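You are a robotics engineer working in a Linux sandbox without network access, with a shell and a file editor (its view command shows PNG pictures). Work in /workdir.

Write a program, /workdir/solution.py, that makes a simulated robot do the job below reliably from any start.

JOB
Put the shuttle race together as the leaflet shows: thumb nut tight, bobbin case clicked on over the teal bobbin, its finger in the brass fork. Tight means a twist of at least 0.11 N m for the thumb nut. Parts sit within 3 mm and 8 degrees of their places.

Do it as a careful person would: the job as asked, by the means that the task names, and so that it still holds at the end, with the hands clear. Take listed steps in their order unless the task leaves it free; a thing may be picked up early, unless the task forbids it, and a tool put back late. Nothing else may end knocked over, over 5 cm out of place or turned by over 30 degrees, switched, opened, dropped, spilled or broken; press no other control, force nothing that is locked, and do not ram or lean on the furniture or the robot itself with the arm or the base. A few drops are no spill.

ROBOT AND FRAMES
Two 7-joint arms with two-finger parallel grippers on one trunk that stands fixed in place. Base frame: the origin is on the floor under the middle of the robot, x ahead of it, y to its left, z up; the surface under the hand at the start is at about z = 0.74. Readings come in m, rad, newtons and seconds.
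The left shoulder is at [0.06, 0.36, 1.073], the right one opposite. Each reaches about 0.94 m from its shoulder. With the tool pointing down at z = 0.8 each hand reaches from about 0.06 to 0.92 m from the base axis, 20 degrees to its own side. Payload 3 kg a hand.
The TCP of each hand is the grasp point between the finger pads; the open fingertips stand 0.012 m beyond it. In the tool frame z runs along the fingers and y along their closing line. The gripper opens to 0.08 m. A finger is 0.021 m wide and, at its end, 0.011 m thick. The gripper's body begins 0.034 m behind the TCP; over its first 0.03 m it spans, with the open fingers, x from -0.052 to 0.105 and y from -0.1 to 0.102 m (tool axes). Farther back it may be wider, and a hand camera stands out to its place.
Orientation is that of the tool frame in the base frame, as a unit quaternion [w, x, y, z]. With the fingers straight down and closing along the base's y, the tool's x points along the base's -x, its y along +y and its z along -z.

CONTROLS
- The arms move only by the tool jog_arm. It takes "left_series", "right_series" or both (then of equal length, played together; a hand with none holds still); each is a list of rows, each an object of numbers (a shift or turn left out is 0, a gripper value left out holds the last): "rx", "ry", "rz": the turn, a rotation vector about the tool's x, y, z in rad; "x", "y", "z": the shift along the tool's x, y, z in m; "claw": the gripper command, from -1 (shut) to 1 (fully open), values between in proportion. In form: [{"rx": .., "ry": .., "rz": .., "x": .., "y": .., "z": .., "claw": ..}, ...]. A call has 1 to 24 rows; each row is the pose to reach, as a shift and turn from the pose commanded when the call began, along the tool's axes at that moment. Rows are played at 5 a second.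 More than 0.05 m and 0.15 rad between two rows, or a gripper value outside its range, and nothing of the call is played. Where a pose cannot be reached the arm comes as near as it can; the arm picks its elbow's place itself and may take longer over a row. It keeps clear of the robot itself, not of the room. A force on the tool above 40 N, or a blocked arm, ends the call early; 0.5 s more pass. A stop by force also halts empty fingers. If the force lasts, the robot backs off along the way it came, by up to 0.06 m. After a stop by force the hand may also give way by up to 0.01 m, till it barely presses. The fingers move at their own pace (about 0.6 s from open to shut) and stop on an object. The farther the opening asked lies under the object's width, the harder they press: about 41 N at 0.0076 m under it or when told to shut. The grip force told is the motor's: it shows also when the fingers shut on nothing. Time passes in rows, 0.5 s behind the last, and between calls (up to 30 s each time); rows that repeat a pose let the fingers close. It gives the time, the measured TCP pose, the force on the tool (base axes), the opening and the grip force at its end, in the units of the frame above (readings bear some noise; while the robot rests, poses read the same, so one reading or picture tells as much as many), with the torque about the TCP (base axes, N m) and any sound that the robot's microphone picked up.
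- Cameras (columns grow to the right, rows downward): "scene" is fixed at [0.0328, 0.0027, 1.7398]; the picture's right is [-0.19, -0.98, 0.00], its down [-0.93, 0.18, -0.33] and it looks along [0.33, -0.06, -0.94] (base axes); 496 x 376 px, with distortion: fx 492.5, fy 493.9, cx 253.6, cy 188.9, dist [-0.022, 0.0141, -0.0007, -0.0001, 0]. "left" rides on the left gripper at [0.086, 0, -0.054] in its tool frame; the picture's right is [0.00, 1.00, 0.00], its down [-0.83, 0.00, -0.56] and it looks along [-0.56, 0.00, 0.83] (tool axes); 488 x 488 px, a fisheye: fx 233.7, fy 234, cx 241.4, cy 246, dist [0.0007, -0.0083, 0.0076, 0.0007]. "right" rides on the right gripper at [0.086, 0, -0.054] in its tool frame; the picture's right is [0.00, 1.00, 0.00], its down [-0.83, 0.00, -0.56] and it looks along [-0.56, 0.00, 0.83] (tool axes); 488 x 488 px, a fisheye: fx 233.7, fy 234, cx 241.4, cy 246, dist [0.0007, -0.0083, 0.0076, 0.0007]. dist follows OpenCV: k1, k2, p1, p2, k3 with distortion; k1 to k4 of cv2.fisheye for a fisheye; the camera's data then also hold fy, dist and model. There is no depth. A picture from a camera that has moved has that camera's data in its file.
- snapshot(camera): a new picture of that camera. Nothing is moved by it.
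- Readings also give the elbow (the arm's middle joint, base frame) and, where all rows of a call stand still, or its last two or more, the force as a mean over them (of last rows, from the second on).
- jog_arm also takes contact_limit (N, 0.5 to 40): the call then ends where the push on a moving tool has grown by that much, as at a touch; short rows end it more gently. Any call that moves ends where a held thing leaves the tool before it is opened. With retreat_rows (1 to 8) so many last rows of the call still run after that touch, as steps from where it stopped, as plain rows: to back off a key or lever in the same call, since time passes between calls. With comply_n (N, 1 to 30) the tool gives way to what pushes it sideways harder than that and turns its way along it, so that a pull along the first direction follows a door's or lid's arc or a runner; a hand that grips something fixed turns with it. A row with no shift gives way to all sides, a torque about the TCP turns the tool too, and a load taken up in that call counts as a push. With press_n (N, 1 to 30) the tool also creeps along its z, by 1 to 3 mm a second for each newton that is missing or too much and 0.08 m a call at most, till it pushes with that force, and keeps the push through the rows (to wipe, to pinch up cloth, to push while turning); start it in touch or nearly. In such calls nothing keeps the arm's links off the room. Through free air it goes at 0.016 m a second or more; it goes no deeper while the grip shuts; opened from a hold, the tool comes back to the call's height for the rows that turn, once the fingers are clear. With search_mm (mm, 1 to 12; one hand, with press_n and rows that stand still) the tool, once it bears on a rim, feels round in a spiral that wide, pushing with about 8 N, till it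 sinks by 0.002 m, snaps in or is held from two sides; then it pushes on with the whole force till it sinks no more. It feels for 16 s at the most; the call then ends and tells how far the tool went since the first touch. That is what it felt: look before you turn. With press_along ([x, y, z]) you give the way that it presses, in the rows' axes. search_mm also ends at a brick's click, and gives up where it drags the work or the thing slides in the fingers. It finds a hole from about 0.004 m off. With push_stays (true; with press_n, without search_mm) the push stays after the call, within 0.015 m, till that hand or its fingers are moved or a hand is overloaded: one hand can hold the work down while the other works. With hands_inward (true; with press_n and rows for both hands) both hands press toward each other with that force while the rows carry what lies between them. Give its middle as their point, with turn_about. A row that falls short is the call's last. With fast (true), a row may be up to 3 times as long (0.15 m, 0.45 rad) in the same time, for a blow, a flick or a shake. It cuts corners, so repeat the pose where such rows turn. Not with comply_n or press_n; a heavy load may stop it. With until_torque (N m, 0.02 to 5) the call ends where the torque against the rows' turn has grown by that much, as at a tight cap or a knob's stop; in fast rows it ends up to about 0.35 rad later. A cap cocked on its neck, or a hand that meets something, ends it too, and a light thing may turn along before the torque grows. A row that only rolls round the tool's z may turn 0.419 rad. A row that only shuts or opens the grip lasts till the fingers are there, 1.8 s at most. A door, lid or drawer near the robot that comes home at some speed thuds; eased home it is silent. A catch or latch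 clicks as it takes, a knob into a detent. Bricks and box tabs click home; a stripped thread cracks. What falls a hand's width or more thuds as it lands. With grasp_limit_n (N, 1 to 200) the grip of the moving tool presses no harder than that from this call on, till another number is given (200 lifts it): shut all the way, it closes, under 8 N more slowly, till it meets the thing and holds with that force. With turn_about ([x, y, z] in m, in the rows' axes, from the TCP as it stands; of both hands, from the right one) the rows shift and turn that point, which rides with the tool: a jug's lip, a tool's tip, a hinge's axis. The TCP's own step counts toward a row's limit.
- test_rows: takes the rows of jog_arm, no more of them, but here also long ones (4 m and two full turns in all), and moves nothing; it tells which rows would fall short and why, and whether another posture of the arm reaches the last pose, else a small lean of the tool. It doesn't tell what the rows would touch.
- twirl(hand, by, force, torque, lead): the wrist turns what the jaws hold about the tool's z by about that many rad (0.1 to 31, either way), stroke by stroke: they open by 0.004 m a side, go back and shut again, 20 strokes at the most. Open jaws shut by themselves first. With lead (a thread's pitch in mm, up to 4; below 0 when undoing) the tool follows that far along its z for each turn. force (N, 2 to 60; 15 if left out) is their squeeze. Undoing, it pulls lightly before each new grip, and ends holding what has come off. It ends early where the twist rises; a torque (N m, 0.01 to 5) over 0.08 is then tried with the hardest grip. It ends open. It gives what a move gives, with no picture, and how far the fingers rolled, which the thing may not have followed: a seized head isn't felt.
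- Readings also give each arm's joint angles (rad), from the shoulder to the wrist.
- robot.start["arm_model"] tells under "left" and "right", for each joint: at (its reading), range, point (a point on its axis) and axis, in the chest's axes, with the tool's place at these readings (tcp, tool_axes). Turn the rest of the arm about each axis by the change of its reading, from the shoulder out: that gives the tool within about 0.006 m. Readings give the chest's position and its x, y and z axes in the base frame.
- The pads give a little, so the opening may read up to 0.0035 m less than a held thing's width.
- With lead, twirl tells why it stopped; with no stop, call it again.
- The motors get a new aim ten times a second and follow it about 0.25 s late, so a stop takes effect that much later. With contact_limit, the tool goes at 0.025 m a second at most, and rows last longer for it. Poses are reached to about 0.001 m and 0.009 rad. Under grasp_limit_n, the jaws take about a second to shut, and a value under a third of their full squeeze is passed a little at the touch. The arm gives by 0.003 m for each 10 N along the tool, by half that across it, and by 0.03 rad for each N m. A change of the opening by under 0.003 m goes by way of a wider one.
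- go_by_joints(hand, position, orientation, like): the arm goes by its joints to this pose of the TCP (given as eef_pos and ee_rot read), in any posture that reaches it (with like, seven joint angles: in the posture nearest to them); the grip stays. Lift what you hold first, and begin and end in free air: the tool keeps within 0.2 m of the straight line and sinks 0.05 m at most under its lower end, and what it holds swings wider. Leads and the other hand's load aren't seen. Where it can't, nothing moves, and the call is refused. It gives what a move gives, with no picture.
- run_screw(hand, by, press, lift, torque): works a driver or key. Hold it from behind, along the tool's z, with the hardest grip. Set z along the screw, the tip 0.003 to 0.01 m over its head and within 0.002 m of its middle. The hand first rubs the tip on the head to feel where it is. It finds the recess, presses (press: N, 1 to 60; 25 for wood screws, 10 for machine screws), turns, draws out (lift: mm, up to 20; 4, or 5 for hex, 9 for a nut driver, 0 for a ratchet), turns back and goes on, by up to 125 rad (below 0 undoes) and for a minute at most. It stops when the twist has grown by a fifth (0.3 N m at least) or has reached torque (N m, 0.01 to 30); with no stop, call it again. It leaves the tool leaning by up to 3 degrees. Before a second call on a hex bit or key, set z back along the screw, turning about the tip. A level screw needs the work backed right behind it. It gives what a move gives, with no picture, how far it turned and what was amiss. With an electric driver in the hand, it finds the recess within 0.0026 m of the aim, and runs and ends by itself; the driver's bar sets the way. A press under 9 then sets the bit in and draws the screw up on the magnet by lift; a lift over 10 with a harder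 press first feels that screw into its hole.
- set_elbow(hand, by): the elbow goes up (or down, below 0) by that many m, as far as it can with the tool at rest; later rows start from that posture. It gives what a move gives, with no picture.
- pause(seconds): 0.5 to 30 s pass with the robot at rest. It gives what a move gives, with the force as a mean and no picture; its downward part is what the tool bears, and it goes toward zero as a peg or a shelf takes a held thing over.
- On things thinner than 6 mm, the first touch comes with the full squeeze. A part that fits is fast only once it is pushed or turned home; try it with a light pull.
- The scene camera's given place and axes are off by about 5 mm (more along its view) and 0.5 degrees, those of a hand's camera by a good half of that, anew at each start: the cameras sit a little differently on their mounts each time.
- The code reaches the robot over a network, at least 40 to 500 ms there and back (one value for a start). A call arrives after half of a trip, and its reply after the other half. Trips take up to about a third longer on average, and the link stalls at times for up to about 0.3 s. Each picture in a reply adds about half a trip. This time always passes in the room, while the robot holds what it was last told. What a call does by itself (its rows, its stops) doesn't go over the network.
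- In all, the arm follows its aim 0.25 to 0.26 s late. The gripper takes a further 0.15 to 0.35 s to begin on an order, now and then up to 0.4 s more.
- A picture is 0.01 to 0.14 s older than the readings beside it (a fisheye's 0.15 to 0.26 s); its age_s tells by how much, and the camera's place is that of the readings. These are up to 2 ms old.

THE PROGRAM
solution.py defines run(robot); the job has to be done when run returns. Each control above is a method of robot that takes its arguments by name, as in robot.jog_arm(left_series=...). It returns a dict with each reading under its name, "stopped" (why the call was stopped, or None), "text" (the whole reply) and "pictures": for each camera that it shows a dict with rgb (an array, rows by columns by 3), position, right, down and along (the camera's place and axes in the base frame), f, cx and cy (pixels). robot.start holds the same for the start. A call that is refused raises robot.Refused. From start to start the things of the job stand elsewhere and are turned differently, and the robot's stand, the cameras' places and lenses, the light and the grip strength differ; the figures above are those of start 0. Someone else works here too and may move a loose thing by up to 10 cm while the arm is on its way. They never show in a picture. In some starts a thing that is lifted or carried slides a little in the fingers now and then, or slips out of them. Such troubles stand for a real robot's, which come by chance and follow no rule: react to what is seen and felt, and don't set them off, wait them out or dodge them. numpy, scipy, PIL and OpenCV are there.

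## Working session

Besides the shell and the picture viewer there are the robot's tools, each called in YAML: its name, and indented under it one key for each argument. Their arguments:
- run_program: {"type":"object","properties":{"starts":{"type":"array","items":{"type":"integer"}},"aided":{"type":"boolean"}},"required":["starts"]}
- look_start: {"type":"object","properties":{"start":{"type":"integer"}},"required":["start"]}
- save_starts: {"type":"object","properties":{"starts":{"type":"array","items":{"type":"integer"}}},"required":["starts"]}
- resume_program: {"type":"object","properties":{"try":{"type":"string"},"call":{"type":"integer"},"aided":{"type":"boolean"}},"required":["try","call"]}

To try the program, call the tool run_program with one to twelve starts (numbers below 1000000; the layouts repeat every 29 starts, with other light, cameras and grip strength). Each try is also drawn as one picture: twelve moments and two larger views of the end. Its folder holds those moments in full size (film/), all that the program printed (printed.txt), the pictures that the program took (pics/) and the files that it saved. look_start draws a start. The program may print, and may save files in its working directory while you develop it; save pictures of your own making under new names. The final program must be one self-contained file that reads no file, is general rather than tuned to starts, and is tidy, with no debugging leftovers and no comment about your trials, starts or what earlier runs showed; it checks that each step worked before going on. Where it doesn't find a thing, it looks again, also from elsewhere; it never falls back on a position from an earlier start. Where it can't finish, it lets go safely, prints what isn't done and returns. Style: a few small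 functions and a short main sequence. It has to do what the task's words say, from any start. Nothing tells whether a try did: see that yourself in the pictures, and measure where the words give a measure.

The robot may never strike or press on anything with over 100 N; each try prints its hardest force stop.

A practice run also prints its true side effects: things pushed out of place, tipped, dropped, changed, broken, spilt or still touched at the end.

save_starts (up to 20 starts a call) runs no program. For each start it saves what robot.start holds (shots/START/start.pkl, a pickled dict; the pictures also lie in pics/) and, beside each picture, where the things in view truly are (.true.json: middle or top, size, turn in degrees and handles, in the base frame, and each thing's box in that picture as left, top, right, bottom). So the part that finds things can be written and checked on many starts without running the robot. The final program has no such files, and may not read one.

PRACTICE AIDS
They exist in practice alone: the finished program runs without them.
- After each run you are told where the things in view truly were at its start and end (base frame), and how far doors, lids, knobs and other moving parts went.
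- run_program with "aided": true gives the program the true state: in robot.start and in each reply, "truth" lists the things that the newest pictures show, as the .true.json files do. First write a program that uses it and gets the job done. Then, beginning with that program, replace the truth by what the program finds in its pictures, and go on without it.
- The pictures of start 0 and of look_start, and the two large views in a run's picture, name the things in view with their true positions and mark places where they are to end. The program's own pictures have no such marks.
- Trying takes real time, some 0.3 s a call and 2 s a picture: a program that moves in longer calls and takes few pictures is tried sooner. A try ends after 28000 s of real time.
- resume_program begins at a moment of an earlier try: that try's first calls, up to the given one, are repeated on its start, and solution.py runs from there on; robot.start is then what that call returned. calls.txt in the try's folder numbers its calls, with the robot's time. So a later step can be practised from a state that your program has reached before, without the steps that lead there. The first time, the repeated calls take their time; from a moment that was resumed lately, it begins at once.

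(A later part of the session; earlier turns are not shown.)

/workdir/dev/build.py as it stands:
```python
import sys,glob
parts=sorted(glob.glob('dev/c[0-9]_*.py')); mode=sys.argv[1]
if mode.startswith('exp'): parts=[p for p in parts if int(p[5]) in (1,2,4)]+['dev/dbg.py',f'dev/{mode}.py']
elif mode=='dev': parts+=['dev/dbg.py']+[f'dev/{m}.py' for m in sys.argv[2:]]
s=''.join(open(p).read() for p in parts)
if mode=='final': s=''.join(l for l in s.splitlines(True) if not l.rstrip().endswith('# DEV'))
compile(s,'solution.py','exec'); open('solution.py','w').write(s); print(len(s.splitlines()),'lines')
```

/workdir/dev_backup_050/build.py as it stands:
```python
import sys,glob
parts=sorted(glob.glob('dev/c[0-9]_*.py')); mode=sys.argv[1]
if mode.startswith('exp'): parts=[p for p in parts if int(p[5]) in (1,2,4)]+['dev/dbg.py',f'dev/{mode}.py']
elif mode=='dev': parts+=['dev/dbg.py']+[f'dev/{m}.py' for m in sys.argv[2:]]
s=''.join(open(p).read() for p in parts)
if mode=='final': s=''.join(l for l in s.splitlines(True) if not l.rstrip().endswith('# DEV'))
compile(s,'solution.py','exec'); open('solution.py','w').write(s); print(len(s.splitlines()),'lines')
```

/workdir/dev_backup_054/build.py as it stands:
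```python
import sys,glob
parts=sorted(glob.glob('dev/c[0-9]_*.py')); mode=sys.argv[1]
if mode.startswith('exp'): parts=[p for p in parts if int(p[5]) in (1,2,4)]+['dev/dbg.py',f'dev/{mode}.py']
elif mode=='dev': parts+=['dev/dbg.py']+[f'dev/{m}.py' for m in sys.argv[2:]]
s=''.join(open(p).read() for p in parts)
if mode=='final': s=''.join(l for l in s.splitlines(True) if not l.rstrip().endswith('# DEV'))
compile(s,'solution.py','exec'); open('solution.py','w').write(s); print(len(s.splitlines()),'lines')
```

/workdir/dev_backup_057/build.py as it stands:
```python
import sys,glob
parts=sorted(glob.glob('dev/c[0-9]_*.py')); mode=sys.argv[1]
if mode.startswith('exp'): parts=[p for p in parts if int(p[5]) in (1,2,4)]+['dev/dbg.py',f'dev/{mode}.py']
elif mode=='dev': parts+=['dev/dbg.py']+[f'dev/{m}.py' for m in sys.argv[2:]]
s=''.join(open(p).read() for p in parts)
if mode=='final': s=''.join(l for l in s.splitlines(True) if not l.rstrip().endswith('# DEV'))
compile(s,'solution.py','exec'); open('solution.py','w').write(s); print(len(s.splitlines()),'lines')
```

```bash
cd /workdir; python3 dev/build.py final; wc -l solution.py; awk 'length>120' solution.py | wc -l; grep -n -i "DEV\|truth\|log(\|open(\|pickle\|start [0-9]" solution.py | head; python3 -m pyflakes solution.py 2>&1 | head; sed -n 1,420p solution.py
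```

```text
1262 lines
1262 solution.py
0
230:        red, green, blue = cv2.split(np.log(cv2.GaussianBlur(picture['rgb'].astype(np.float32), (0, 0), 1) + 3))
python3.13: No module named pyflakes
"""Puts the shuttle race together: hook, bobbin, ring, thumb nut, bobbin case.

Lengths are in mm and angles in degrees. A pose is a 4 x 4 matrix.
"""
from contextlib import suppress
from functools import lru_cache
from itertools import combinations, product

import cv2
import numpy as np
from numpy.linalg import inv, norm
from scipy import ndimage
from scipy.optimize import linprog
from scipy.spatial.distance import cdist
from scipy.spatial.transform import Rotation

TABLE = 740.0


# ---------------------------------------------------------------- poses

def pose(x=0, y=0, z=0, rx=0, ry=0, rz=0):
    """The pose with this shift and rotation vector."""
    T = np.eye(4)
    T[:3, :3] = Rotation.from_rotvec([rx, ry, rz], degrees=True).as_matrix()
    T[:3, 3] = x, y, z
    return T


def numbers(T):
    """The shift and rotation vector of a pose."""
    return np.r_[T[:3, 3], Rotation.from_matrix(T[:3, :3]).as_rotvec(degrees=True)]


def apply(T, points):
    return points @ T[:3, :3].T + T[:3, 3]


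def heading(T):
    return np.degrees(np.arctan2(T[1, 0], T[0, 0]))


def lean(T):
    return np.degrees(np.arccos(np.clip(T[2, 2], -1, 1)))


def apart(A, B):
    return norm((A - B)[:2, 3])


def wrap(angle):
    return (angle + 180) % 360 - 180


DOWN = pose(ry=180)


# ---------------------------------------------------------------- shapes

def box(x0, x1, y0, y1, z0, z1):
    return ('box', x0, x1, y0, y1, z0, z1)


def tube(outer, z0, z1, inner=0, arc=(0, 360), x=0, y=0):
    return ('tube', x, y, inner, outer, *np.radians(arc), z0, z1)


# Each part stands on z = 0 and is turned as in the finished race: stud towards +x, fork towards +y.
SHAPES = {
    'race': (box(-57.9, 57.9, -35.9, 35.9, 3.1, 14.9), tube(27, 14.9, 22.2), tube(27, 22.2, 27.3, 21.5),
             tube(21.5, 22.2, 27.3, 14.7, (186, 354)), box(-43, -25, -6.6, 6.6, 14.9, 27.3),
             box(25, 43, -6.6, 6.6, 14.9, 27.3), tube(2.4, 27.3, 35, x=-37), tube(2.4, 27.3, 42, x=37)),
    'hook': (tube(13.8, 0, 1.7), tube(21, 0, 5.1, 13.05, (3, 177)), tube(14.85, 5.1, 14.7, 13.05, (18, 162)),
             tube(2.7, 1.7, 16.5)),
    'bobbin': (tube(10.25, 0, 0.6, 3), tube(9.6, 0.6, 10.8, 3), tube(10.25, 10.8, 11.4, 3)),
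    'ring': (tube(26.9, 0, 4.5, 16.5), tube(6.85, 0, 4.5, 3, x=37), tube(6.85, 0, 4.5, 3, x=-37),
             box(24, 33, -4.8, 4.8, 0, 4.5), box(-33, -24, -4.8, 4.8, 0, 4.5),
             box(2.9, 6.9, 18.2, 23.9, 4.5, 12.4), box(-6.9, -2.9, 18.2, 23.9, 4.5, 12.4)),
    'nut': (tube(8.5, 0, 1.7, 2.75), tube(6.7, 1.7, 6, 2.75), tube(9.7, 6, 15.6, 2.75)),
    'case': (tube(12.3, 0, 14, 10.8), tube(12.3, 14, 16.7), box(-1.6, 1.6, 11, 23.9, 13.4, 16.4),
             box(-9.4, 9.4, -2.7, 2.7, 16.7, 18.5)),
    'tray': (box(-95, 95, -115, 115, 0, 6), box(-95, -89, -115, 115, 6, 11), box(89, 95, -115, 115, 6, 11),
             box(-89, 89, -115, -109, 6, 11), box(-89, 89, 109, 115, 6, 11), tube(22, 6, 15, x=44, y=48)),
}
# Where each part sits in the race, in the leaflet's order. The case keeps off the hook's wall.
SEATS = {'hook': pose(z=22), 'bobbin': pose(z=23.7), 'ring': pose(z=28), 'nut': pose(x=37, z=32.5),
         'case': pose(y=-0.4, z=23.7)}
ROUND = ('bobbin', 'nut')


def seated(name):
    """A part's shape at its seat in the race."""
    x, _, z = SEATS[name][:3, 3]
    return tuple((kind, a + x, b + x * (kind == 'box'), *size, z0 + z, z1 + z)
                 for kind, a, b, *size, z0, z1 in SHAPES[name])


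def inside(shape, points):
    x, y, z = np.moveaxis(points, -1, 0)
    hit = np.zeros(x.shape, bool)
    for kind, *size, z0, z1 in shape:
        if kind == 'box':
            here = (x > size[0]) & (x < size[1]) & (y > size[2]) & (y < size[3])
        else:
            cx, cy, inner, outer, a0, a1 = size
            r = np.hypot(x - cx, y - cy)
            here = (r >= inner) & (r < outer)
            if a1 - a0 < 6:
                here &= (np.arctan2(y - cy, x - cx) - a0) % (2 * np.pi) < a1 - a0
        hit |= here & (z >= z0) & (z < z1)
    return hit


@lru_cache(None)
def lattice(shape, step=1.5):
    """Points that fill a shape."""
    low, high = creases(shape)[:, :3].min(0) + 0.2, creases(shape)[:, :3].max(0)
    points = np.mgrid[tuple(slice(a, b, step) for a, b in zip(low, high))].reshape(3, -1).T
    return points[inside(shape, points)]


def lying(name, tip, spin=0, centred=True):
    """The pose of a part that is turned about its axis, tipped over by so much, and rests on z = 0."""
    T = pose(rx=tip) @ pose(rz=spin)
    points = apply(T, creases(SHAPES[name])[:, :3])
    return pose(*-points.mean(0)[:2] * centred, -points[:, 2].min()) @ T


def dotted(lines):
    """Points about 1 mm apart on polylines, as rows of position and tangent."""
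    rows = [np.zeros((0, 6))]
    for line in lines:
        for a, b in zip(np.array(line, float), np.array(line[1:], float)):
            n = max(1, round(norm(b - a)))
            along = (np.arange(n)[:, None] + 0.5) / n
            rows.append(np.c_[a + (b - a) * along, np.tile((b - a) / norm(b - a), (n, 1))])
    return np.vstack(rows)


def filled_around(shape, edge):
    """How many of twelve points round each edge point lie in the shape."""
    u = np.cross(edge[:, 3:], [0, 0, 1])
    u[norm(u, axis=1) < 0.5] = 1, 0, 0
    v = np.cross(edge[:, 3:], u)
    return sum(inside(shape, edge[:, :3] + 0.25 * (np.cos(a) * u + np.sin(a) * v))
               for a in np.radians(np.arange(15, 360, 30)))


@lru_cache(None)
def creases(shape):
    lines = []
    for kind, *size, z0, z1 in shape:
        if kind == 'box':
            corners = [(size[i], size[j]) for i, j in ((0, 2), (1, 2), (1, 3), (0, 3))]
            outlines = [corners + corners[:1]]
        else:
            cx, cy, inner, outer, a0, a1 = size
            outlines = [[(cx + r * np.cos(a), cy + r * np.sin(a)) for a in np.linspace(a0, a1, int(r * (a1 - a0)) + 6)]
                        for r in (inner, outer) if r]
            corners = [arc[end] for end in (0, -1) for arc in outlines] if a1 - a0 < 6 else []
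            outlines += [corners[:2], corners[2:]]
        lines += [[(*p, z) for p in outline] for outline in outlines for z in (z0, z1)]
        lines += [[(*p, z0), (*p, z1)] for p in corners]
    edge = dotted(lines)
    return edge[np.isin(filled_around(shape, edge), (2, 3, 4, 8, 9, 10))]


def contours(shape, eye):
    """The lines along which the round sides turn away from the eye."""
    lines = []
    for _, cx, cy, _, outer, a0, a1, z0, z1 in (solid for solid in shape if solid[0] == 'tube'):
        far = np.hypot(eye[0] - cx, eye[1] - cy)
        for side in (-1, 1) if far > outer + 15 else ():
            a = np.arctan2(eye[1] - cy, eye[0] - cx) + side * np.arccos(outer / far)
            if (a - a0) % (2 * np.pi) < a1 - a0:
                lines.append([(cx + outer * np.cos(a), cy + outer * np.sin(a), z) for z in (z0, z1)])
    edge = dotted(lines)
    return edge[filled_around(shape, edge) < 8]


def visible_edges(shape, T, eye, others=()):
    """The edges of a shape at pose T that are hidden neither by itself nor by the other (shape, pose) pairs."""
    eye = apply(inv(T), eye)
    edge = np.vstack([creases(shape), contours(shape, eye)])
    sight = eye - edge[:, :3]
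    sight /= norm(sight, axis=1)[:, None]
    rays = edge[:, None, :3] + sight[:, None] * np.r_[0.3:6:0.5, 6:45:1.2][:, None] + [0, 0, 0.01]
    hidden = inside(shape, rays).any(1)
    for other, where in others:
        hidden |= inside(other, apply(inv(where) @ T, rays[:, 1:])).any(1)
    return edge[~hidden]


# ---------------------------------------------------------------- pictures

FINGERS_ROW = 292    # the hand's own fingers fill its picture from this row on
# How much greener and redder than the table each thing is, and the tolerance.
STEEL, BRASS, GLINT, TEAL = (-1.9, -0.15, 0.9), (6.6, 8.4, 4), (3.8, 3.2, 1.4), (11, -7, 5)
TINTS = {'table': [(0, 0, 1)], 'tray': [(-0.5, 2.5, 2.1)], 'race': [STEEL], 'hook': [STEEL], 'bobbin': [STEEL, TEAL],
         'ring': [(-2.8, -3.7, 2)], 'nut': [BRASS, GLINT], 'case': [STEEL]}


def sample(image, pixels):
    return cv2.remap(image, pixels.astype(np.float32), None, cv2.INTER_CUBIC)


def disc(radius):
    return cv2.getStructuringElement(cv2.MORPH_ELLIPSE, (2 * radius + 1,) * 2)


def outline(points, size, margin):
    """Weights that give the mean over the area of these points less the mean over a band round it."""
    area = np.zeros(size, np.float32)
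    area[tuple(np.clip(np.round(points), 0, np.array(size) - 1).astype(int).T)] = 1
    area = cv2.morphologyEx(area, cv2.MORPH_CLOSE, disc(1))
    band = cv2.dilate(area, disc(2 * margin)) - cv2.dilate(area, disc(margin // 2))
    return area / area.sum() - band / band.sum()


class View:
    """A hand camera's picture. Its hand's mount corrects the camera's given place."""

    def __init__(self, picture, hand):
        self.picture, self.hand = picture, hand
        self.given = np.eye(4)
        self.given[:3] = np.c_[picture['right'], picture['down'], picture['along'], apply(hand.at, CAMERA)]
        bright, red, blue = cv2.split(cv2.cvtColor(picture['rgb'].astype(np.float32), cv2.COLOR_RGB2YCrCb))
        self.light = cv2.merge([cv2.GaussianBlur(channel, (0, 0), blur) * gain / np.median(bright)
                                for channel, blur, gain in ((bright, 0.5, 1), (red, 0.8, 4), (blue, 0.8, 4))])
        red, green, blue = cv2.split(np.log(cv2.GaussianBlur(picture['rgb'].astype(np.float32), (0, 0), 1) + 3))
        self.tint = cv2.merge([(green - (red + blue) / 2) / 0.05, (red - blue) / 0.16])
        self.fresh = np.ones(bright.shape, np.float32)

    @property
    def eye(self):
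        return (self.given @ self.hand.mount)[:3, 3]

    def pixels(self, points, change=np.eye(4)):
        x, y, z = np.moveaxis(apply(inv(self.given @ self.hand.mount @ change), points), -1, 0)
        r, lens = np.hypot(x, y) + 1e-9, self.picture
        angle = np.arctan2(r, z)
        scale = angle * np.polyval([*lens['dist'][3::-1], 1], angle ** 2) / r
        return np.stack([lens['f'] * x * scale + lens['cx'], lens['fy'] * y * scale + lens['cy']], -1)

    def shows(self, pixels, lowest=400):
        middle = (np.array(self.light.shape[1::-1]) - 1) / 2
        return (norm(pixels - middle, axis=-1) < middle.min() - 8) & (pixels[..., 1] < lowest)

    def sharpness(self, points):
        """How well the picture shows these points of a level surface."""
        sight = points - self.eye
        return 9e4 * (sight[..., 2] / (sight ** 2).sum(-1)) ** 2 * self.shows(self.pixels(points), FINGERS_ROW)

    def ignore(self, shape, T, others):
        """Leaves the edges of a known thing out of all later searches in this picture."""
        for pixel in self.pixels(apply(T, visible_edges(shape, T, self.eye, others)[:, :3])):
            cv2.circle(self.fresh, np.round(pixel).astype(int).tolist(), 1, 0, -1)

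    @lru_cache(16)
    def coloured(self, name):
        """Where the picture has a colour of this thing."""
        return np.any([norm(self.tint - self.hand.table_tint - tint, axis=-1) < tolerance
                       for *tint, tolerance in TINTS[name]], 0).astype(np.float32)

    def contrast(self, name, T):
        """How much more of a part's colour there is within its outline at this pose than round it (-1 to 1)."""
        pixels = self.pixels(apply(T, lattice(SHAPES[name], 0.7)))
        return (outline(pixels[:, ::-1], self.fresh.shape, 3) * self.coloured(name)).sum()

    def nearest_edge(self, pixels, normals, reach):
        """How far along each normal the nearest edge of the picture lies, and how distinct it is (0 to 1)."""
        t = np.arange(-reach - 1, reach + 1.01, 0.25)
        line = pixels[:, None] + t[:, None] * normals[:, None]
        half = 0.5 * normals[:, None, ::-1] * [1, -1]
        profile = (sample(self.light, line + half) + sample(self.light, line - half)) / 2
        slope, t = norm(profile[:, 4:] - profile[:, :-4], axis=-1), t[3:-3]
        before, here, after = slope[:, :-2], slope[:, 1:-1], slope[:, 2:]
        peaks = (here > before) & (here >= after)
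        best = np.arange(len(pixels)), (peaks * here / (here + 0.15) * np.exp(-(t / reach) ** 2)).argmax(1)
        between = (before - after)[best] / np.minimum((before - 2 * here + after)[best], -1e-6)
        return t[best[1]] + np.clip(between, -1, 1) / 8, peaks[best] / (1 + (0.05 / (here[best] + 1e-6)) ** 2)


def edge_equations(view, edge, T, reach, with_mount):
    """Per edge point: its change with the six numbers of the pose (and the mount), its error and its weight."""
    points = apply(T, edge[:, :3])
    pixels = view.pixels(points)
    tangent = view.pixels(apply(T, edge[:, :3] + edge[:, 3:])) - pixels
    length = norm(tangent, axis=1) + 1e-9
    normals = tangent[:, ::-1] * [1, -1] / length[:, None]
    error, weight = view.nearest_edge(pixels, normals, reach)
    nudges = [pose(*nudge) for nudge in np.eye(6) * 0.01]
    moved = [view.pixels(apply(T @ nudge, edge[:, :3])) for nudge in nudges]
    moved += [view.pixels(points, nudge) if with_mount else pixels for nudge in nudges]
    share = view.shows(pixels) * sample(view.fresh, pixels[None])[0].clip(0, 1) * length / length.max()
    return ((np.array(moved) - pixels) * normals).sum(-1).T / 0.01, error, weight * share, share


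def fit(views, shape, T, give, others=(), reaches=(7, 6, 5, 4, 3, 2, 1.5, 1.5), with_mount=False, least=20):
    """Draws a shape's edges onto those of the pictures, from pose T on, which may give by so much in each of its
    six numbers. Returns the pose, and the share of the edge points (of so many at least) that the pictures bear out."""
    stiffness = 1 / np.r_[give, 3, 3, 3, 0.5, 0.5, 0.5] ** 2
    first, hand = T, views[0].hand
    for step, reach in enumerate(reaches):
        if step % 4 == 0:
            edges = [visible_edges(shape, T, view.eye, others) for view in views]
        rows = [edge_equations(view, edge, T, reach, with_mount) for view, edge in zip(views, edges) if len(edge)]
        if not rows:
            return T, 0
        change, error, weight, share = (np.concatenate(column) for column in zip(*rows))
        support = (weight * np.exp(-(error / 0.7) ** 2)).sum() / max(share.sum(), least)
        weight = weight / (1 + (error / (0.3 * reach)) ** 2)
        so_far = np.r_[numbers(inv(first) @ T), numbers(hand.mount) * with_mount]
        delta = np.linalg.solve(change.T @ (change * weight[:, None]) + np.diag(stiffness),
                                change.T @ (weight * error) - stiffness * so_far)
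        T = T @ pose(*delta[:6])
        hand.mount = hand.mount @ pose(*delta[6:])
    return T, support


def best_fit(views, shape, starts, give, others=()):
    return max((fit(views, shape, T, give, others) for T in starts), key=lambda result: result[1])


# ---------------------------------------------------------------- finding things

def level_grid(middle, half, cell):
    x, y = np.meshgrid(*(m + np.arange(-h, h + 0.1, cell) for m, h in zip(middle, half)), indexing='ij')
    return np.stack([x, y, 0 * x + TABLE], -1)


def template(shape, rest, cell):
    """The level edges of a shape lying in this way, seen from above: places, directions and heights."""
    edge = visible_edges(shape, rest, np.array([0, 0, 400]))
    points, tangents = apply(rest, edge[:, :3]), edge[:, 3:] @ rest[:3, :3].T
    level = np.flatnonzero(abs(tangents[:, 2]) < 0.6)
    level = level[::max(round(cell), len(level) // 90)]
    return points[level] @ [1, 1j, 0], np.angle(tangents[level] @ [1, 1j, 0]), 2 * np.round(points[level, 2] / 2)


def edge_maps(view, points, mask):
    """How distinct the picture's edges within a mask are on a grid of points, for each of eight directions."""
    pixels = view.pixels(points)
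    dx, dy = np.gradient(cv2.GaussianBlur(sample(view.light, pixels), (0, 0), 0.7), axis=(0, 1))
    edges = ((dy - 1j * dx) ** 2).sum(-1)
    edges *= sample(mask, pixels) * view.shows(pixels, FINGERS_ROW) / (abs(edges) + 0.03 ** 2)
    return [(edges * np.exp(-1j * np.pi * k / 4)).real.astype(np.float32) for k in range(8)]


def sightings(view, bench, name, rests=(np.eye(4),), near=None):
    """The places at which a picture may show a thing, as (score, pose), the best first."""
    shape, far = bench.shapes[name], view.eye[2] - TABLE
    size = norm(creases(shape)[:, :2], axis=1).max() + 5
    cell = far / 125 * max(1, size / 30) ** 0.5
    middle, half = (view.eye + 0.35 * far * view.given[:3, 2], 0.75 * far) if near is None else (near[:3, 3], 35)
    grid, rim = level_grid(middle[:2], [half + size] * 2, cell), int(size / cell) + 1
    grid[..., 2] += bench.ground[bench.cells(grid)] * (name in SEATS)
    mask = cv2.dilate(cv2.morphologyEx(view.coloured(name), cv2.MORPH_OPEN, np.ones((2, 2))), disc(3))
    mask = np.maximum(mask, 0.4) * view.fresh
    maps = lru_cache(None)(lambda z: edge_maps(view, grid + [0, 0, z], mask))
    spots, found = grid[rim:-rim, rim:-rim], []
    for rest in rests:
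        places, directions, heights = template(shape, rest, cell)
        count = 1 if name in ROUND and lean(rest) == 0 else int(4 * abs(places).max() / cell)
        scores, body = np.zeros((count, *spots.shape[:2]), np.float32), apply(rest, lattice(shape))
        colour = sample(view.coloured(name), view.pixels(grid + [0, 0, np.percentile(body[:, 2], 70)]))
        for score, turn in zip(scores, np.arange(count) * 2 * np.pi / count):
            cells = np.round(places * np.exp(1j * turn) / cell) + rim * (1 + 1j)
            for at, k, z in zip(cells, np.round((directions + turn) * 8 / np.pi).astype(int) % 8, heights):
                score += maps(z)[k][int(at.real):, int(at.imag):][:len(score), :len(score)] / len(places)
            if name in SEATS:
                weights = outline(apply(pose(rz=np.degrees(turn)), body)[:, :2] / cell + rim + 4, (2 * rim + 9,) * 2, 2)
                score += 0.4 * cv2.filter2D(colour, -1, weights)[rim:-rim, rim:-rim]
        scores *= bench.open[bench.cells(spots)]
        peaks = scores == ndimage.maximum_filter(scores, (count // 8 + 1, *[int(14 / cell)] * 2), mode='wrap')
        found += [(scores[k, i, j], pose(*spots[i, j], rz=360 * k / count) @ rest)
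                  for k, i, j in np.argwhere(peaks & (scores > max(0.2, 0.6 * scores.max())))]
    return sorted(found, key=lambda sighting: -sighting[0])


def spots_seen(views, bench, name, taken=(), rests=(np.eye(4),)):
    """The sightings of a thing in pictures from afar, one for each place, the best first."""
    found = [(score * min(1, view.sharpness(T[:3, 3]) / 0.3), T)
             for view in views for score, T in sightings(view, bench, name, rests)]
    spots = []
    for score, T in sorted(found, key=lambda sighting: -sighting[0]):
        if all(apart(T, other) > 18 for other in [*taken, *(spot for _, spot in spots)]):
            spots.append((score, T))
    return spots[:8]


class Bench:
    """The hands, what stands on the table, and maps of its height in cells of 1 mm."""

    CORNER, SIZE = np.array([200, -700]), (804, 1304)

    def __init__(self, robot):
        self.shapes, self.poses, self.sounds, self.to_fit = dict(SHAPES), {}, [], list(SEATS)
        self.hands = [Hand(robot, side, self.sounds) for side in ('left', 'right')]
        self.tall, self.open = np.zeros(self.SIZE, np.float32), np.ones(self.SIZE, np.float32)
        self.redraw()

    def cells(self, points):
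        index = np.clip(np.round(points[..., :2] - self.CORNER), 0, np.array(self.SIZE) - 1).astype(int)
        return index[..., 0], index[..., 1]

    def read(self, heights, points):
        return TABLE + heights[self.cells(points)]

    def heights(self, names):
        heights = np.zeros(self.SIZE, np.float32)
        for name in set(names) & set(self.poses):
            points = apply(self.poses[name], lattice(self.shapes[name]))
            np.maximum.at(heights, self.cells(points), points[:, 2] + 0.5 - TABLE)
        return cv2.morphologyEx(heights, cv2.MORPH_CLOSE, np.ones((3, 3)))

    def redraw(self):
        """solid: tray and race. ground: the same without rims and pins. near, wide: everything, with margins."""
        self.solid, things = self.heights(('tray', 'race')), self.heights(self.poses)
        self.ground = cv2.morphologyEx(self.solid, cv2.MORPH_OPEN, np.ones((17, 17)))
```

```bash
cd /workdir; sed -n 420,860p solution.py
```

```text
        self.ground = cv2.morphologyEx(self.solid, cv2.MORPH_OPEN, np.ones((17, 17)))
        self.near = np.maximum(self.tall, sum(cv2.dilate(things, disc(margin)) for margin in (1, 2, 4)) / 3)
        self.wide = np.maximum(self.tall, cv2.dilate(things, np.ones((45, 45))))

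    def build_in(self, name):
        """From now on the part counts as a piece of the race."""
        del self.poses[name]
        self.to_fit.remove(name)
        self.shapes['race'] += seated(name)
        self.redraw()

    def depth(self, points, wide=False):
        """How deep these points would be in something."""
        return self.read(self.wide if wide else self.near, points) - points[:, 2]

    def headroom(self, points):
        """How far these points must rise to pass over everything, also over a part that is not on the map."""
        return max(self.depth(points, wide=True).max() + 11, TABLE + 21 - points[:, 2].min())

    def overlap(self, points, wide=False):
        return np.maximum(self.depth(points, wide), 0).sum()

    def map_tall_things(self, views):
        """Any large patch that hides the table is taken to rise steeply from its front edge on.
        tall: that height. open: where a part may lie. room: how far the table is bare all round."""
        grid = level_grid((600, -50), (400, 650), 4)
        weights = [view.sharpness(grid) for view in views]
        votes = sum(weight * sample(view.coloured('table'), view.pixels(grid)) for view, weight in zip(views, weights))
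        bare = ndimage.binary_opening(votes > sum(weights) / 2, disc(3))
        bare |= self.read(cv2.dilate(self.heights(['tray']), np.ones((31, 31))), grid) > TABLE
        labels, _ = ndimage.label(bare)
        bare = labels == np.bincount(labels[bare]).argmax()
        hidden = ndimage.binary_opening(~bare & (bare.cumsum(0) + ~bare.any(0) > 0), np.ones((11, 11)))
        labels, _ = ndimage.label(hidden)
        hidden &= np.bincount(labels.ravel())[labels] > 1200
        rows = np.arange(len(grid))[:, None]
        tall = np.minimum(1.7 * 4 * (rows - np.maximum.accumulate(rows * ~hidden)), 270)
        on_table = np.roll(bare.cumsum(0) > 0, -11, 0) & (tall < 60)
        self.tall, self.open, self.room = (np.kron(cells, np.ones((4, 4))).astype(np.float32) for cells in (
            cv2.dilate(tall, np.ones((7, 11))), on_table, 4 * ndimage.distance_transform_edt(bare)))
        self.redraw()

    def take_stock(self, views, race):
        """Where the loose parts seem to lie, no two in one place."""
        on_race = [race @ pose(x, y) for x in range(-50, 51, 20) for y in range(-30, 31, 20)]
        self.spots = {name: spots_seen(views, self, name, on_race)[:4] for name in SEATS}
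        choices = [spots + [(0, None)] for spots in self.spots.values()]

        def merit(choice):
            places = [T for _, T in choice if T is not None]
            return sum(score for score, _ in choice) - 2 * sum(apart(A, B) < 18 for A, B in combinations(places, 2))

        for name, (_, T) in zip(SEATS, max(product(*choices), key=merit)):
            if T is not None:
                self.poses[name] = T
        self.redraw()

    def resting(self, name, T):
        """The pose in which a part would come to rest on the tray or the race if let down from this one."""
        points = apply(T, creases(SHAPES[name])[:, :3])
        middle = apply(T, lattice(SHAPES[name]).mean(0))
        rise = np.c_[np.ones(len(points)), points[:, :2] - middle[:2]]
        z, a, b = linprog([1, 0, 0], -rise, points[:, 2] - self.read(self.solid, points),
                          bounds=[(None, None), (-0.4, 0.4), (-0.4, 0.4)]).x
        return pose(*middle + [0, 0, z], np.degrees(b), -np.degrees(a)) @ pose(*-middle) @ T


def learn_table_tint(views):
    grid = level_grid((520, 0), (70, 450), 6)
    views[0].hand.table_tint = np.median(np.vstack(
        [sample(view.tint, view.pixels(grid))[view.sharpness(grid) > 0.03] for view in views]), 0)


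# ---------------------------------------------------------------- hands

class Trouble(Exception):
    """A step did not work, but may if it is tried again."""


class Lost(Exception):
    """The job cannot go on."""


TIP = 12                             # the fingertips stand this far beyond the TCP
CAMERA = np.array([86.0, 0, -54])    # in the tool frame
BODY = np.array([(x, y, z) for x, z in ((-52, -80), (-52, -44), (-30, -34), (0, -34), (35, -34))
                 for y in np.linspace(-102, 102, 13)]
                + [(x, y, z) for x, z in ((60, -34), (85, -44), (106, -56), (-60, -160), (-100, -260), (100, -260))
                   for y in (-25, 0, 25)])


def hull(opening):
    """Points on the outside of fingers, hand and wrist, in the tool frame."""
    tips = [(x, side * (opening / 2 + y), z) for x in (-10, -5, 0, 5, 10) for side in (-1, 1)
            for y, z in ((0, TIP), (4, TIP), (8, TIP), (12, TIP), (18, -6))]
    return np.vstack([BODY, tips])


def fingers(opening):
    return tuple(box(-9, 9, y, y + 14.5, -34, TIP) for y in (opening / 2, -opening / 2 - 14.5))


class Hand:
    """An arm, the pose it was last told (aim), the pose it has (at), and the part it holds at pose hold."""

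    def __init__(self, robot, side, sounds):
        self.robot, self.side, self.sign = robot, side, 1 if side == 'left' else -1
        self.shoulder, self.home = np.array([60, 360 * self.sign]), pose(420, 360 * self.sign, 1380) @ DOWN
        self.mount, self.part, self.hold, self.sounds, self.misses = np.eye(4), None, None, sounds, []
        self.read(robot.start)
        self.aim = self.at

    def read(self, reply):
        w, x, y, z = reply[self.side + '_ee_rot']
        self.at = pose(*1000 * np.array(reply[self.side + '_eef_pos']),
                       *Rotation.from_quat([x, y, z, w]).as_rotvec(degrees=True))
        self.width = 1000 * reply[self.side + '_gripper_width']
        self.swivel, _, self.twist = np.abs(reply[self.side + '_joint angles'][2:5])
        self.stopped = reply.get('stopped') or ''
        self.sounds += [reply['heard']] if reply.get('heard') else []

    def call(self, control, **arguments):
        try:
            self.read(getattr(self.robot, control)(**arguments))
        except self.robot.Refused as refusal:
            raise Trouble(refusal) from None

    @property
    def parked(self):
        return apart(self.aim, self.home) < 20

    def rest(self):
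        """Waits till the arm stands still."""
        for _ in range(5):
            before = self.at
            self.call('pause', seconds=0.5)
            if norm((self.at - before)[:3, 3]) < 0.3:
                break

    def look(self):
        """A picture at rest. The aim is drawn towards the measured pose, so that the two do not drift apart."""
        self.rest()
        drift = numbers(inv(self.aim) @ self.at)
        self.aim = self.aim @ pose(*drift * np.where(abs(drift) > 2, 0.8, 0.35))
        view = View(self.robot.snapshot(camera=self.side)['pictures'][self.side], self)
        return view

    def bodies(self):
        """What the hand itself hides from its camera."""
        return [(fingers(self.width), self.at)] + ([(SHAPES[self.part], self.at @ self.hold)] if self.part else [])

    def jog(self, goals, opening=None, **options):
        """One call through these poses. Tells whether it got to the last."""
        rows = []
        for goal in goals:
            step = numbers(inv(self.aim) @ goal)
            rows.append(dict(zip(('x', 'y', 'z', 'rx', 'ry', 'rz'), [*step[:3] / 1000, *np.radians(step[3:])])))
            if opening is not None:
                rows[-1]['claw'] = min(opening, 80) / 40 - 1
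        self.call('jog_arm', **{self.side + '_series': rows}, **options)
        if not self.stopped and norm(numbers(inv(goals[-1]) @ self.at)) > 10:
            self.rest()
        arrived = not self.stopped and norm(numbers(inv(goals[-1]) @ self.at)) < 10
        way = (goals[-1] - self.aim)[:3, 3]
        on_line = pose(*way * (way @ (self.at - goals[-1])[:3, 3]) / max(way @ way, 1e-6)) @ goals[-1]
        straight = 'on the row' in self.stopped and norm(numbers(inv(on_line) @ self.at)) < 5
        self.aim = goals[-1] if arrived else on_line if straight else self.at
        return arrived

    def follow(self, path, opening=None, **options):
        return all(self.jog(path[first:first + 24], opening, **options) for first in range(0, len(path), 24))

    def move(self, goal, opening=None, step=30, **options):
        """Straight to a pose nearby."""
        change = numbers(inv(self.aim) @ goal)
        count = int(max(norm(change[:3]) / step, norm(change[3:]) / 7)) + 1
        return self.follow([self.aim @ pose(*change * (i + 1) / count) for i in range(count)], opening, **options)

    def grip(self, opening, **options):
        if not self.jog([self.aim] * 3, opening, **options):
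            self.jog([self.aim] * 3, opening, **options)

    def bearing(self, T):
        """The tool's heading at this place with the wrist in the middle of its range."""
        return np.degrees(np.arctan2(*(T[:2, 3] - self.shoulder)[::-1])) - 45 * self.sign

    def roll(self, T):
        """How far the wrist is turned at this pose from the middle of its range."""
        return wrap(np.degrees(np.arctan2(-T[0, 1], T[1, 1])) - self.bearing(T))

    def above(self, spot, height, roll):
        """The pose with the fingers straight down at this height over the table, and the wrist at this roll."""
        return pose(*spot[:2, 3], TABLE + height, rz=self.bearing(spot) + roll) @ DOWN

    def stretch(self, points):
        """By how much these points are too near or too far for easy work."""
        return np.maximum(abs(norm(points[..., :2] - self.shoulder, axis=-1) - 540) - 190, 0)

    def strain(self, T):
        """The cost of a pose near the end of the arm's reach or the wrist's roll, or with the tool tilted outward."""
        stretch, roll, out = self.stretch(apply(T, np.array([0, 0, -250]))), abs(self.roll(T)), T[:2, 3] - self.shoulder
        excess = np.maximum([stretch - 15, roll - 130, T[:2, 2] @ out / norm(out) - 0.15], 0)
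        return excess ** 2 @ [1 / 120, 1 / 10, 150] + roll / 200

    def in_reach(self, T):
        out = T[:2, 3] - self.shoulder
        return pose(*out * (np.clip(norm(out), 305, 770) / norm(out) - 1)) @ T

    def unwind(self):
        """Rises and goes home, back into the arm's first posture."""
        self.move(pose(z=TABLE + 400 - self.aim[2, 3]) @ self.aim)
        with suppress(Trouble):
            self.call('go_by_joints', hand=self.side, position=list(self.home[:3, 3] / 1000), orientation=[0, 0, 1, 0],
                      like=list(self.robot.start[self.side + '_joint angles']))
        self.aim = self.at

    def travel(self, goal, bench, opening=None):
        """Parks the other hand. Then up, across and down; a part is carried low and with a light touch."""
        for other in bench.hands:
            if other is not self and not other.parked and goal is not self.home:
                other.travel(other.home, bench)
        if (self.swivel > 1.3 or self.twist > 1.5) and not self.part:
            self.unwind()
        start, shift, path = self.aim, (goal - self.aim)[:3, 3], []
        turn = self.roll(goal) + self.bearing(goal) - self.roll(start) - self.bearing(start)
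        tilt = numbers(inv(pose(rz=turn) @ start) @ goal)[3:]
        steps = int(max(norm(shift) / (20 if self.part else 36), (abs(turn) + norm(tilt)) / 8))
        for part in np.linspace(0, 1, steps + 2):
            T = pose(rz=turn * part) @ start @ pose(0, 0, 0, *tilt * part)
            T[:3, 3] = start[:3, 3] + shift * part
            path.append(self.in_reach(T))
        body = np.vstack([hull(self.width), hull(opening or self.width)]
                         + ([apply(self.hold, creases(SHAPES[self.part])[::8, :3])] if self.part else []))
        clear = [T[2, 3] + bench.headroom(apply(T, body)) for T in path]
        if self.part:
            levels = ndimage.maximum_filter1d(clear, 3)
        else:
            levels = [max(T[2, 3], *clear, min(max(start[2, 3], goal[2, 3]), TABLE + 120)) for T in path]
        path = [start, *(pose(z=level - T[2, 3]) @ T for T, level in zip(path, levels)), goal]
        rows = [A + (B - A) * part for A, B in zip(path, path[1:])
                for part in np.linspace(0, 1, int(norm((B - A)[:3, 3]) / 45) + 2)[1:]]
        if not self.follow(rows, opening, **{'contact_limit': 8} if self.part else {}):
            raise Trouble(self.stopped or 'the hand did not get where it was sent')
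        if self.swivel > 0.4:
            self.call('set_elbow', hand=self.side, by=0.3)


def hand_for(bench, spot):
    """The hand that reaches this spot, if possible the race as well, and is at work already."""
    return min(bench.hands, key=lambda hand: 3 * hand.stretch(spot[:3, 3]) + hand.stretch(bench.poses['race'][:3, 3])
               + 5 * hand.parked)


# ---------------------------------------------------------------- looking

FLAT = (4, 4, 0.005, 0.005, 0.005, 9)  # how far a thing that stands on level ground may be from where it seems to be
ASKEW = (4, 4, 5, 8, 8, 9)
SURVEY = [(520, 340, 1080, 0), (520, 110, 1080, 0), (320, 110, 970, 10), (320, 340, 970, 10)]


def survey(bench):
    """Eight pictures of the whole table."""
    views = []
    for hand in bench.hands:
        for x, y, z, tilt in SURVEY:
            hand.travel(pose(x, y * hand.sign, z, ry=tilt) @ DOWN @ pose(*-CAMERA), bench, 80)
            views.append(hand.look())
        learn_table_tint(views[-4:])
    map_table(views, bench)
    return views


def map_table(views, bench):
    """Finds the tray and the tall things."""
    starts = [T @ pose(rz=turn) for _, T in spots_seen(views, bench, 'tray')[:4] for turn in (0, 180)]
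    starts += [bench.poses['tray']] if 'tray' in bench.poses else []
    if starts:
        bench.poses['tray'], support = best_fit(views, SHAPES['tray'], starts, (9, 9, *FLAT[2:]))
    bench.map_tall_things(views)


def look_at(hand, bench, spot, ahead=65, height=125, rolls=range(-130, 131, 10)):
    """A picture with the spot at this x of the tool and so far under the camera, as nearly as there is room."""
    def cost(T):
        overlap = bench.overlap(apply(pose(z=-10) @ hand.in_reach(T), hull(80)))
        return hand.strain(T) + overlap + abs(hand.roll(T) - hand.roll(hand.aim)) / 100 + T[2, 3] / 10

    goal = min((hand.above(spot, height + higher, roll) @ pose(-ahead, 0, -CAMERA[2])
                for roll in rolls for higher in (0, 25, 50, 90)), key=cost)
    hand.travel(hand.in_reach(goal), bench, None if hand.part else 80)
    return hand.look()


def follow_up(view, bench):
    """Corrects the poses of tray and race from a close picture. Tells whether the race was seen at its place."""
    seen = set()
    for name, reach in ('tray', 190), ('race', 130):
        if name in bench.poses and norm(bench.poses[name][:2, 3] - view.eye[:2]) < reach:
            T, support = fit([view], bench.shapes[name], bench.poses[name], FLAT, view.hand.bodies())
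            if support > 0.25:
                bench.poses[name] = T
                seen.add(name)
    if 'race' in seen:
        view.ignore(bench.shapes['race'], bench.poses['race'], view.hand.bodies())
    bench.redraw()
    return 'race' in seen


def race_in(view, bench):
    """The race as a picture from above shows it, at whatever height it seems to be."""
    found = sightings(view, bench, 'race')
    if not found:
        return None, 0
    starts = [found[0][1] @ pose(z=z, rz=turn) for z in (-6, 0, 6) for turn in (0, 180)]
    return best_fit([view], bench.shapes['race'], starts, (4, 4, 4, 0.5, 0.5, 9))


def calibrate(hand, bench, spot):
    """Finds the race, and how the camera sits on the hand, from pictures on three sides. Tells whether they agree."""
    hand.mount, views, seen = np.eye(4), [], []
    for roll in -110, 0, 110:
        views.append(look_at(hand, bench, spot, 75, 135, range(roll - 30, roll + 31, 10)))
        spot, support = race_in(views[-1], bench)
        if support < 0.3:
            return False
        seen.append(spot[:3, 3] - [0, 0, TABLE])
        bench.poses['race'] = spot
        bench.redraw()
    x, y, *shift = np.linalg.lstsq(np.vstack([np.c_[np.eye(3, 2), -view.given[:3, :3]] for view in views]),
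                                   np.concatenate(seen), rcond=None)[0]
    hand.mount = pose(*shift)
    views.append(look_at(hand, bench, spot, 0, 135))
    race, _ = best_fit(views, SHAPES['race'], [pose(x, y, TABLE, rz=heading(spot) + turn) for turn in (0, 180)], FLAT)
    for _ in range(2):
        race, support = fit(views, SHAPES['race'], race, FLAT, reaches=(4, 3, 3, 2, 2, 1.5, 1.5), with_mount=True)
    bench.poses['race'] = race
    return support > 0.35 and norm(shift) < 15


def get_bearings(bench):
    """Maps the table, finds the race and the parts, and calibrates the hands' cameras."""
    for _ in range(3):
        with suppress(Trouble):
            views = survey(bench)
            for _, spot in spots_seen(views, bench, 'race')[:1] * 2:
                if all(calibrate(hand, bench, bench.poses.get('race', spot)) for hand in bench.hands[::-1]):
                    map_table(views, bench)
                    return bench.take_stock(views, spot)
        bench.poses.pop('race', None)
    raise Lost('the race is not to be seen')


def watch_race(hand, bench):
    """A picture from where the hand is, if the race is still under it. Else finds the race again and gives None."""
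    view = hand.look()
    if follow_up(view, bench):
        return view
    for height in 220, 320:
        race, support = race_in(look_at(hand, bench, bench.poses['race'], 30, height), bench)
        if support > 0.2:
            race, support = race_in(look_at(hand, bench, race, 75, 140), bench)
            if support > 0.3:
                bench.poses['race'] = pose(*race[:2, 3], TABLE, rz=heading(race))
                bench.redraw()
                return None
    raise Trouble('the race is not to be seen')


# The ways in which a part can lie other than upright: how far it is tipped, and how it is turned about its axis.
LEANING = [(38, spin) for spin in (0, 90, 180, 270)]
TIPPED = {'hook': LEANING + [(90, 180), (125, 0), (187, 0)],
          'bobbin': [(38, 0), (90, 0)],
          'ring': LEANING,
          'nut': [(38, 0), (93, 0), (180, 0)],
          'case': LEANING + [(90, 0), (90, 115), (90, -115), (135, 90), (135, -90)]}
PLAIN, GOOD, FAIR = 0.62, 0.45, 0.38    # the merit of a fit that leaves no, little or some doubt


def best(results):
    return max(results, key=lambda result: result[0])


def judge(views, bench, name, start, give=ASKEW):
    """Fits a part from this pose on: (merit, pose). Edges and colour count for it, an unlikely pose against it."""
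    T, support = fit(views, SHAPES[name], start, give, [(bench.shapes['race'], bench.poses['race'])], least=120)
    points, seat = apply(T, creases(SHAPES[name])[:, :3]), bench.poses['race'] @ SEATS[name]
    sunk = (bench.read(bench.ground, points) - points[:, 2]).max()
    afloat = (points[:, 2] - bench.read(bench.solid, points)).min()
    unlikely = 0.03 * (give is ASKEW) + 0.03 * max(sunk - 1.5, 0.5 * (lean(T) > 30)) + 0.015 * max(afloat - 2, 0)
    in_seat = give is FLAT and apart(T, seat) < 2.7 and abs(T - seat)[2, 3] < 0.1
    few_edges = name == 'nut' and abs(lean(T) - 90) < 12
    colour = np.mean([view.contrast(name, T) for view in views])
    return support + (0.42 if few_edges else 0.3) * colour + 0.1 * in_seat - unlikely, T


def raised(T, view, height):
    """The pose that is so much higher on the camera's line of sight."""
    sight = view.eye - T[:3, 3]
    return pose(*height * sight / sight[2]) @ T


def middle(name, T):
    return pose(*apply(T, lattice(SHAPES[name]).mean(0)))


def shaken(name, T, view):
    """Poses round about this one, and those that are easily taken for it."""
    about = middle(name, T)
    turns = [*np.eye(3) * 14, *np.eye(3) * -14, (0, 0, 90), (0, 0, 180), (0, 0, -90)]
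    spins = [] if name in ROUND else range(45, 360, 45)
    return ([about @ pose(0, 0, 0, *turn) @ inv(about) @ T for turn in turns] + [T @ pose(rz=spin) for spin in spins]
            + [T, raised(T, view, 9)])


def best_apart(results, count):
    """The best few poses that differ clearly."""
    poses = []
    for _, T in sorted(results, key=lambda result: -result[0]):
        if len(poses) < count and all(norm(numbers(inv(T) @ other)) > 6 for other in poses):
            poses.append(T)
    return poses


def standing(views, bench, name, spot):
    """Fits of a part that stands near this spot on either face: level, resting on something, or higher up."""
    seat = bench.poses['race'] @ SEATS[name]
    starts = [spot, seat] if apart(spot, seat) < 30 else [spot]
    starts += [T for _, T in sightings(views[0], bench, name, near=spot)[:3]]
    starts += [T @ pose(rz=180) for T in starts if name == 'ring']
    results = [judge(views, bench, name, T, FLAT) for T in starts if lean(T) < 30]
    starts += [T @ lying(name, 180, 180, centred=False) for T in starts if name not in ('bobbin', 'ring')]
    return results + [judge(views, bench, name, start) for T in starts
                      for start in (bench.resting(name, T), raised(T, views[0], 7))]


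def recognise(views, bench, name, spot):
    """The likeliest pose of a part near this spot, as (merit, pose). Unless it plainly stands there, every way of
    lying is tried and the best fits are shaken. It has no merit where another part fits better."""
    results = standing(views, bench, name, spot)
    if best(results)[0] > PLAIN:
        return best(results)
```

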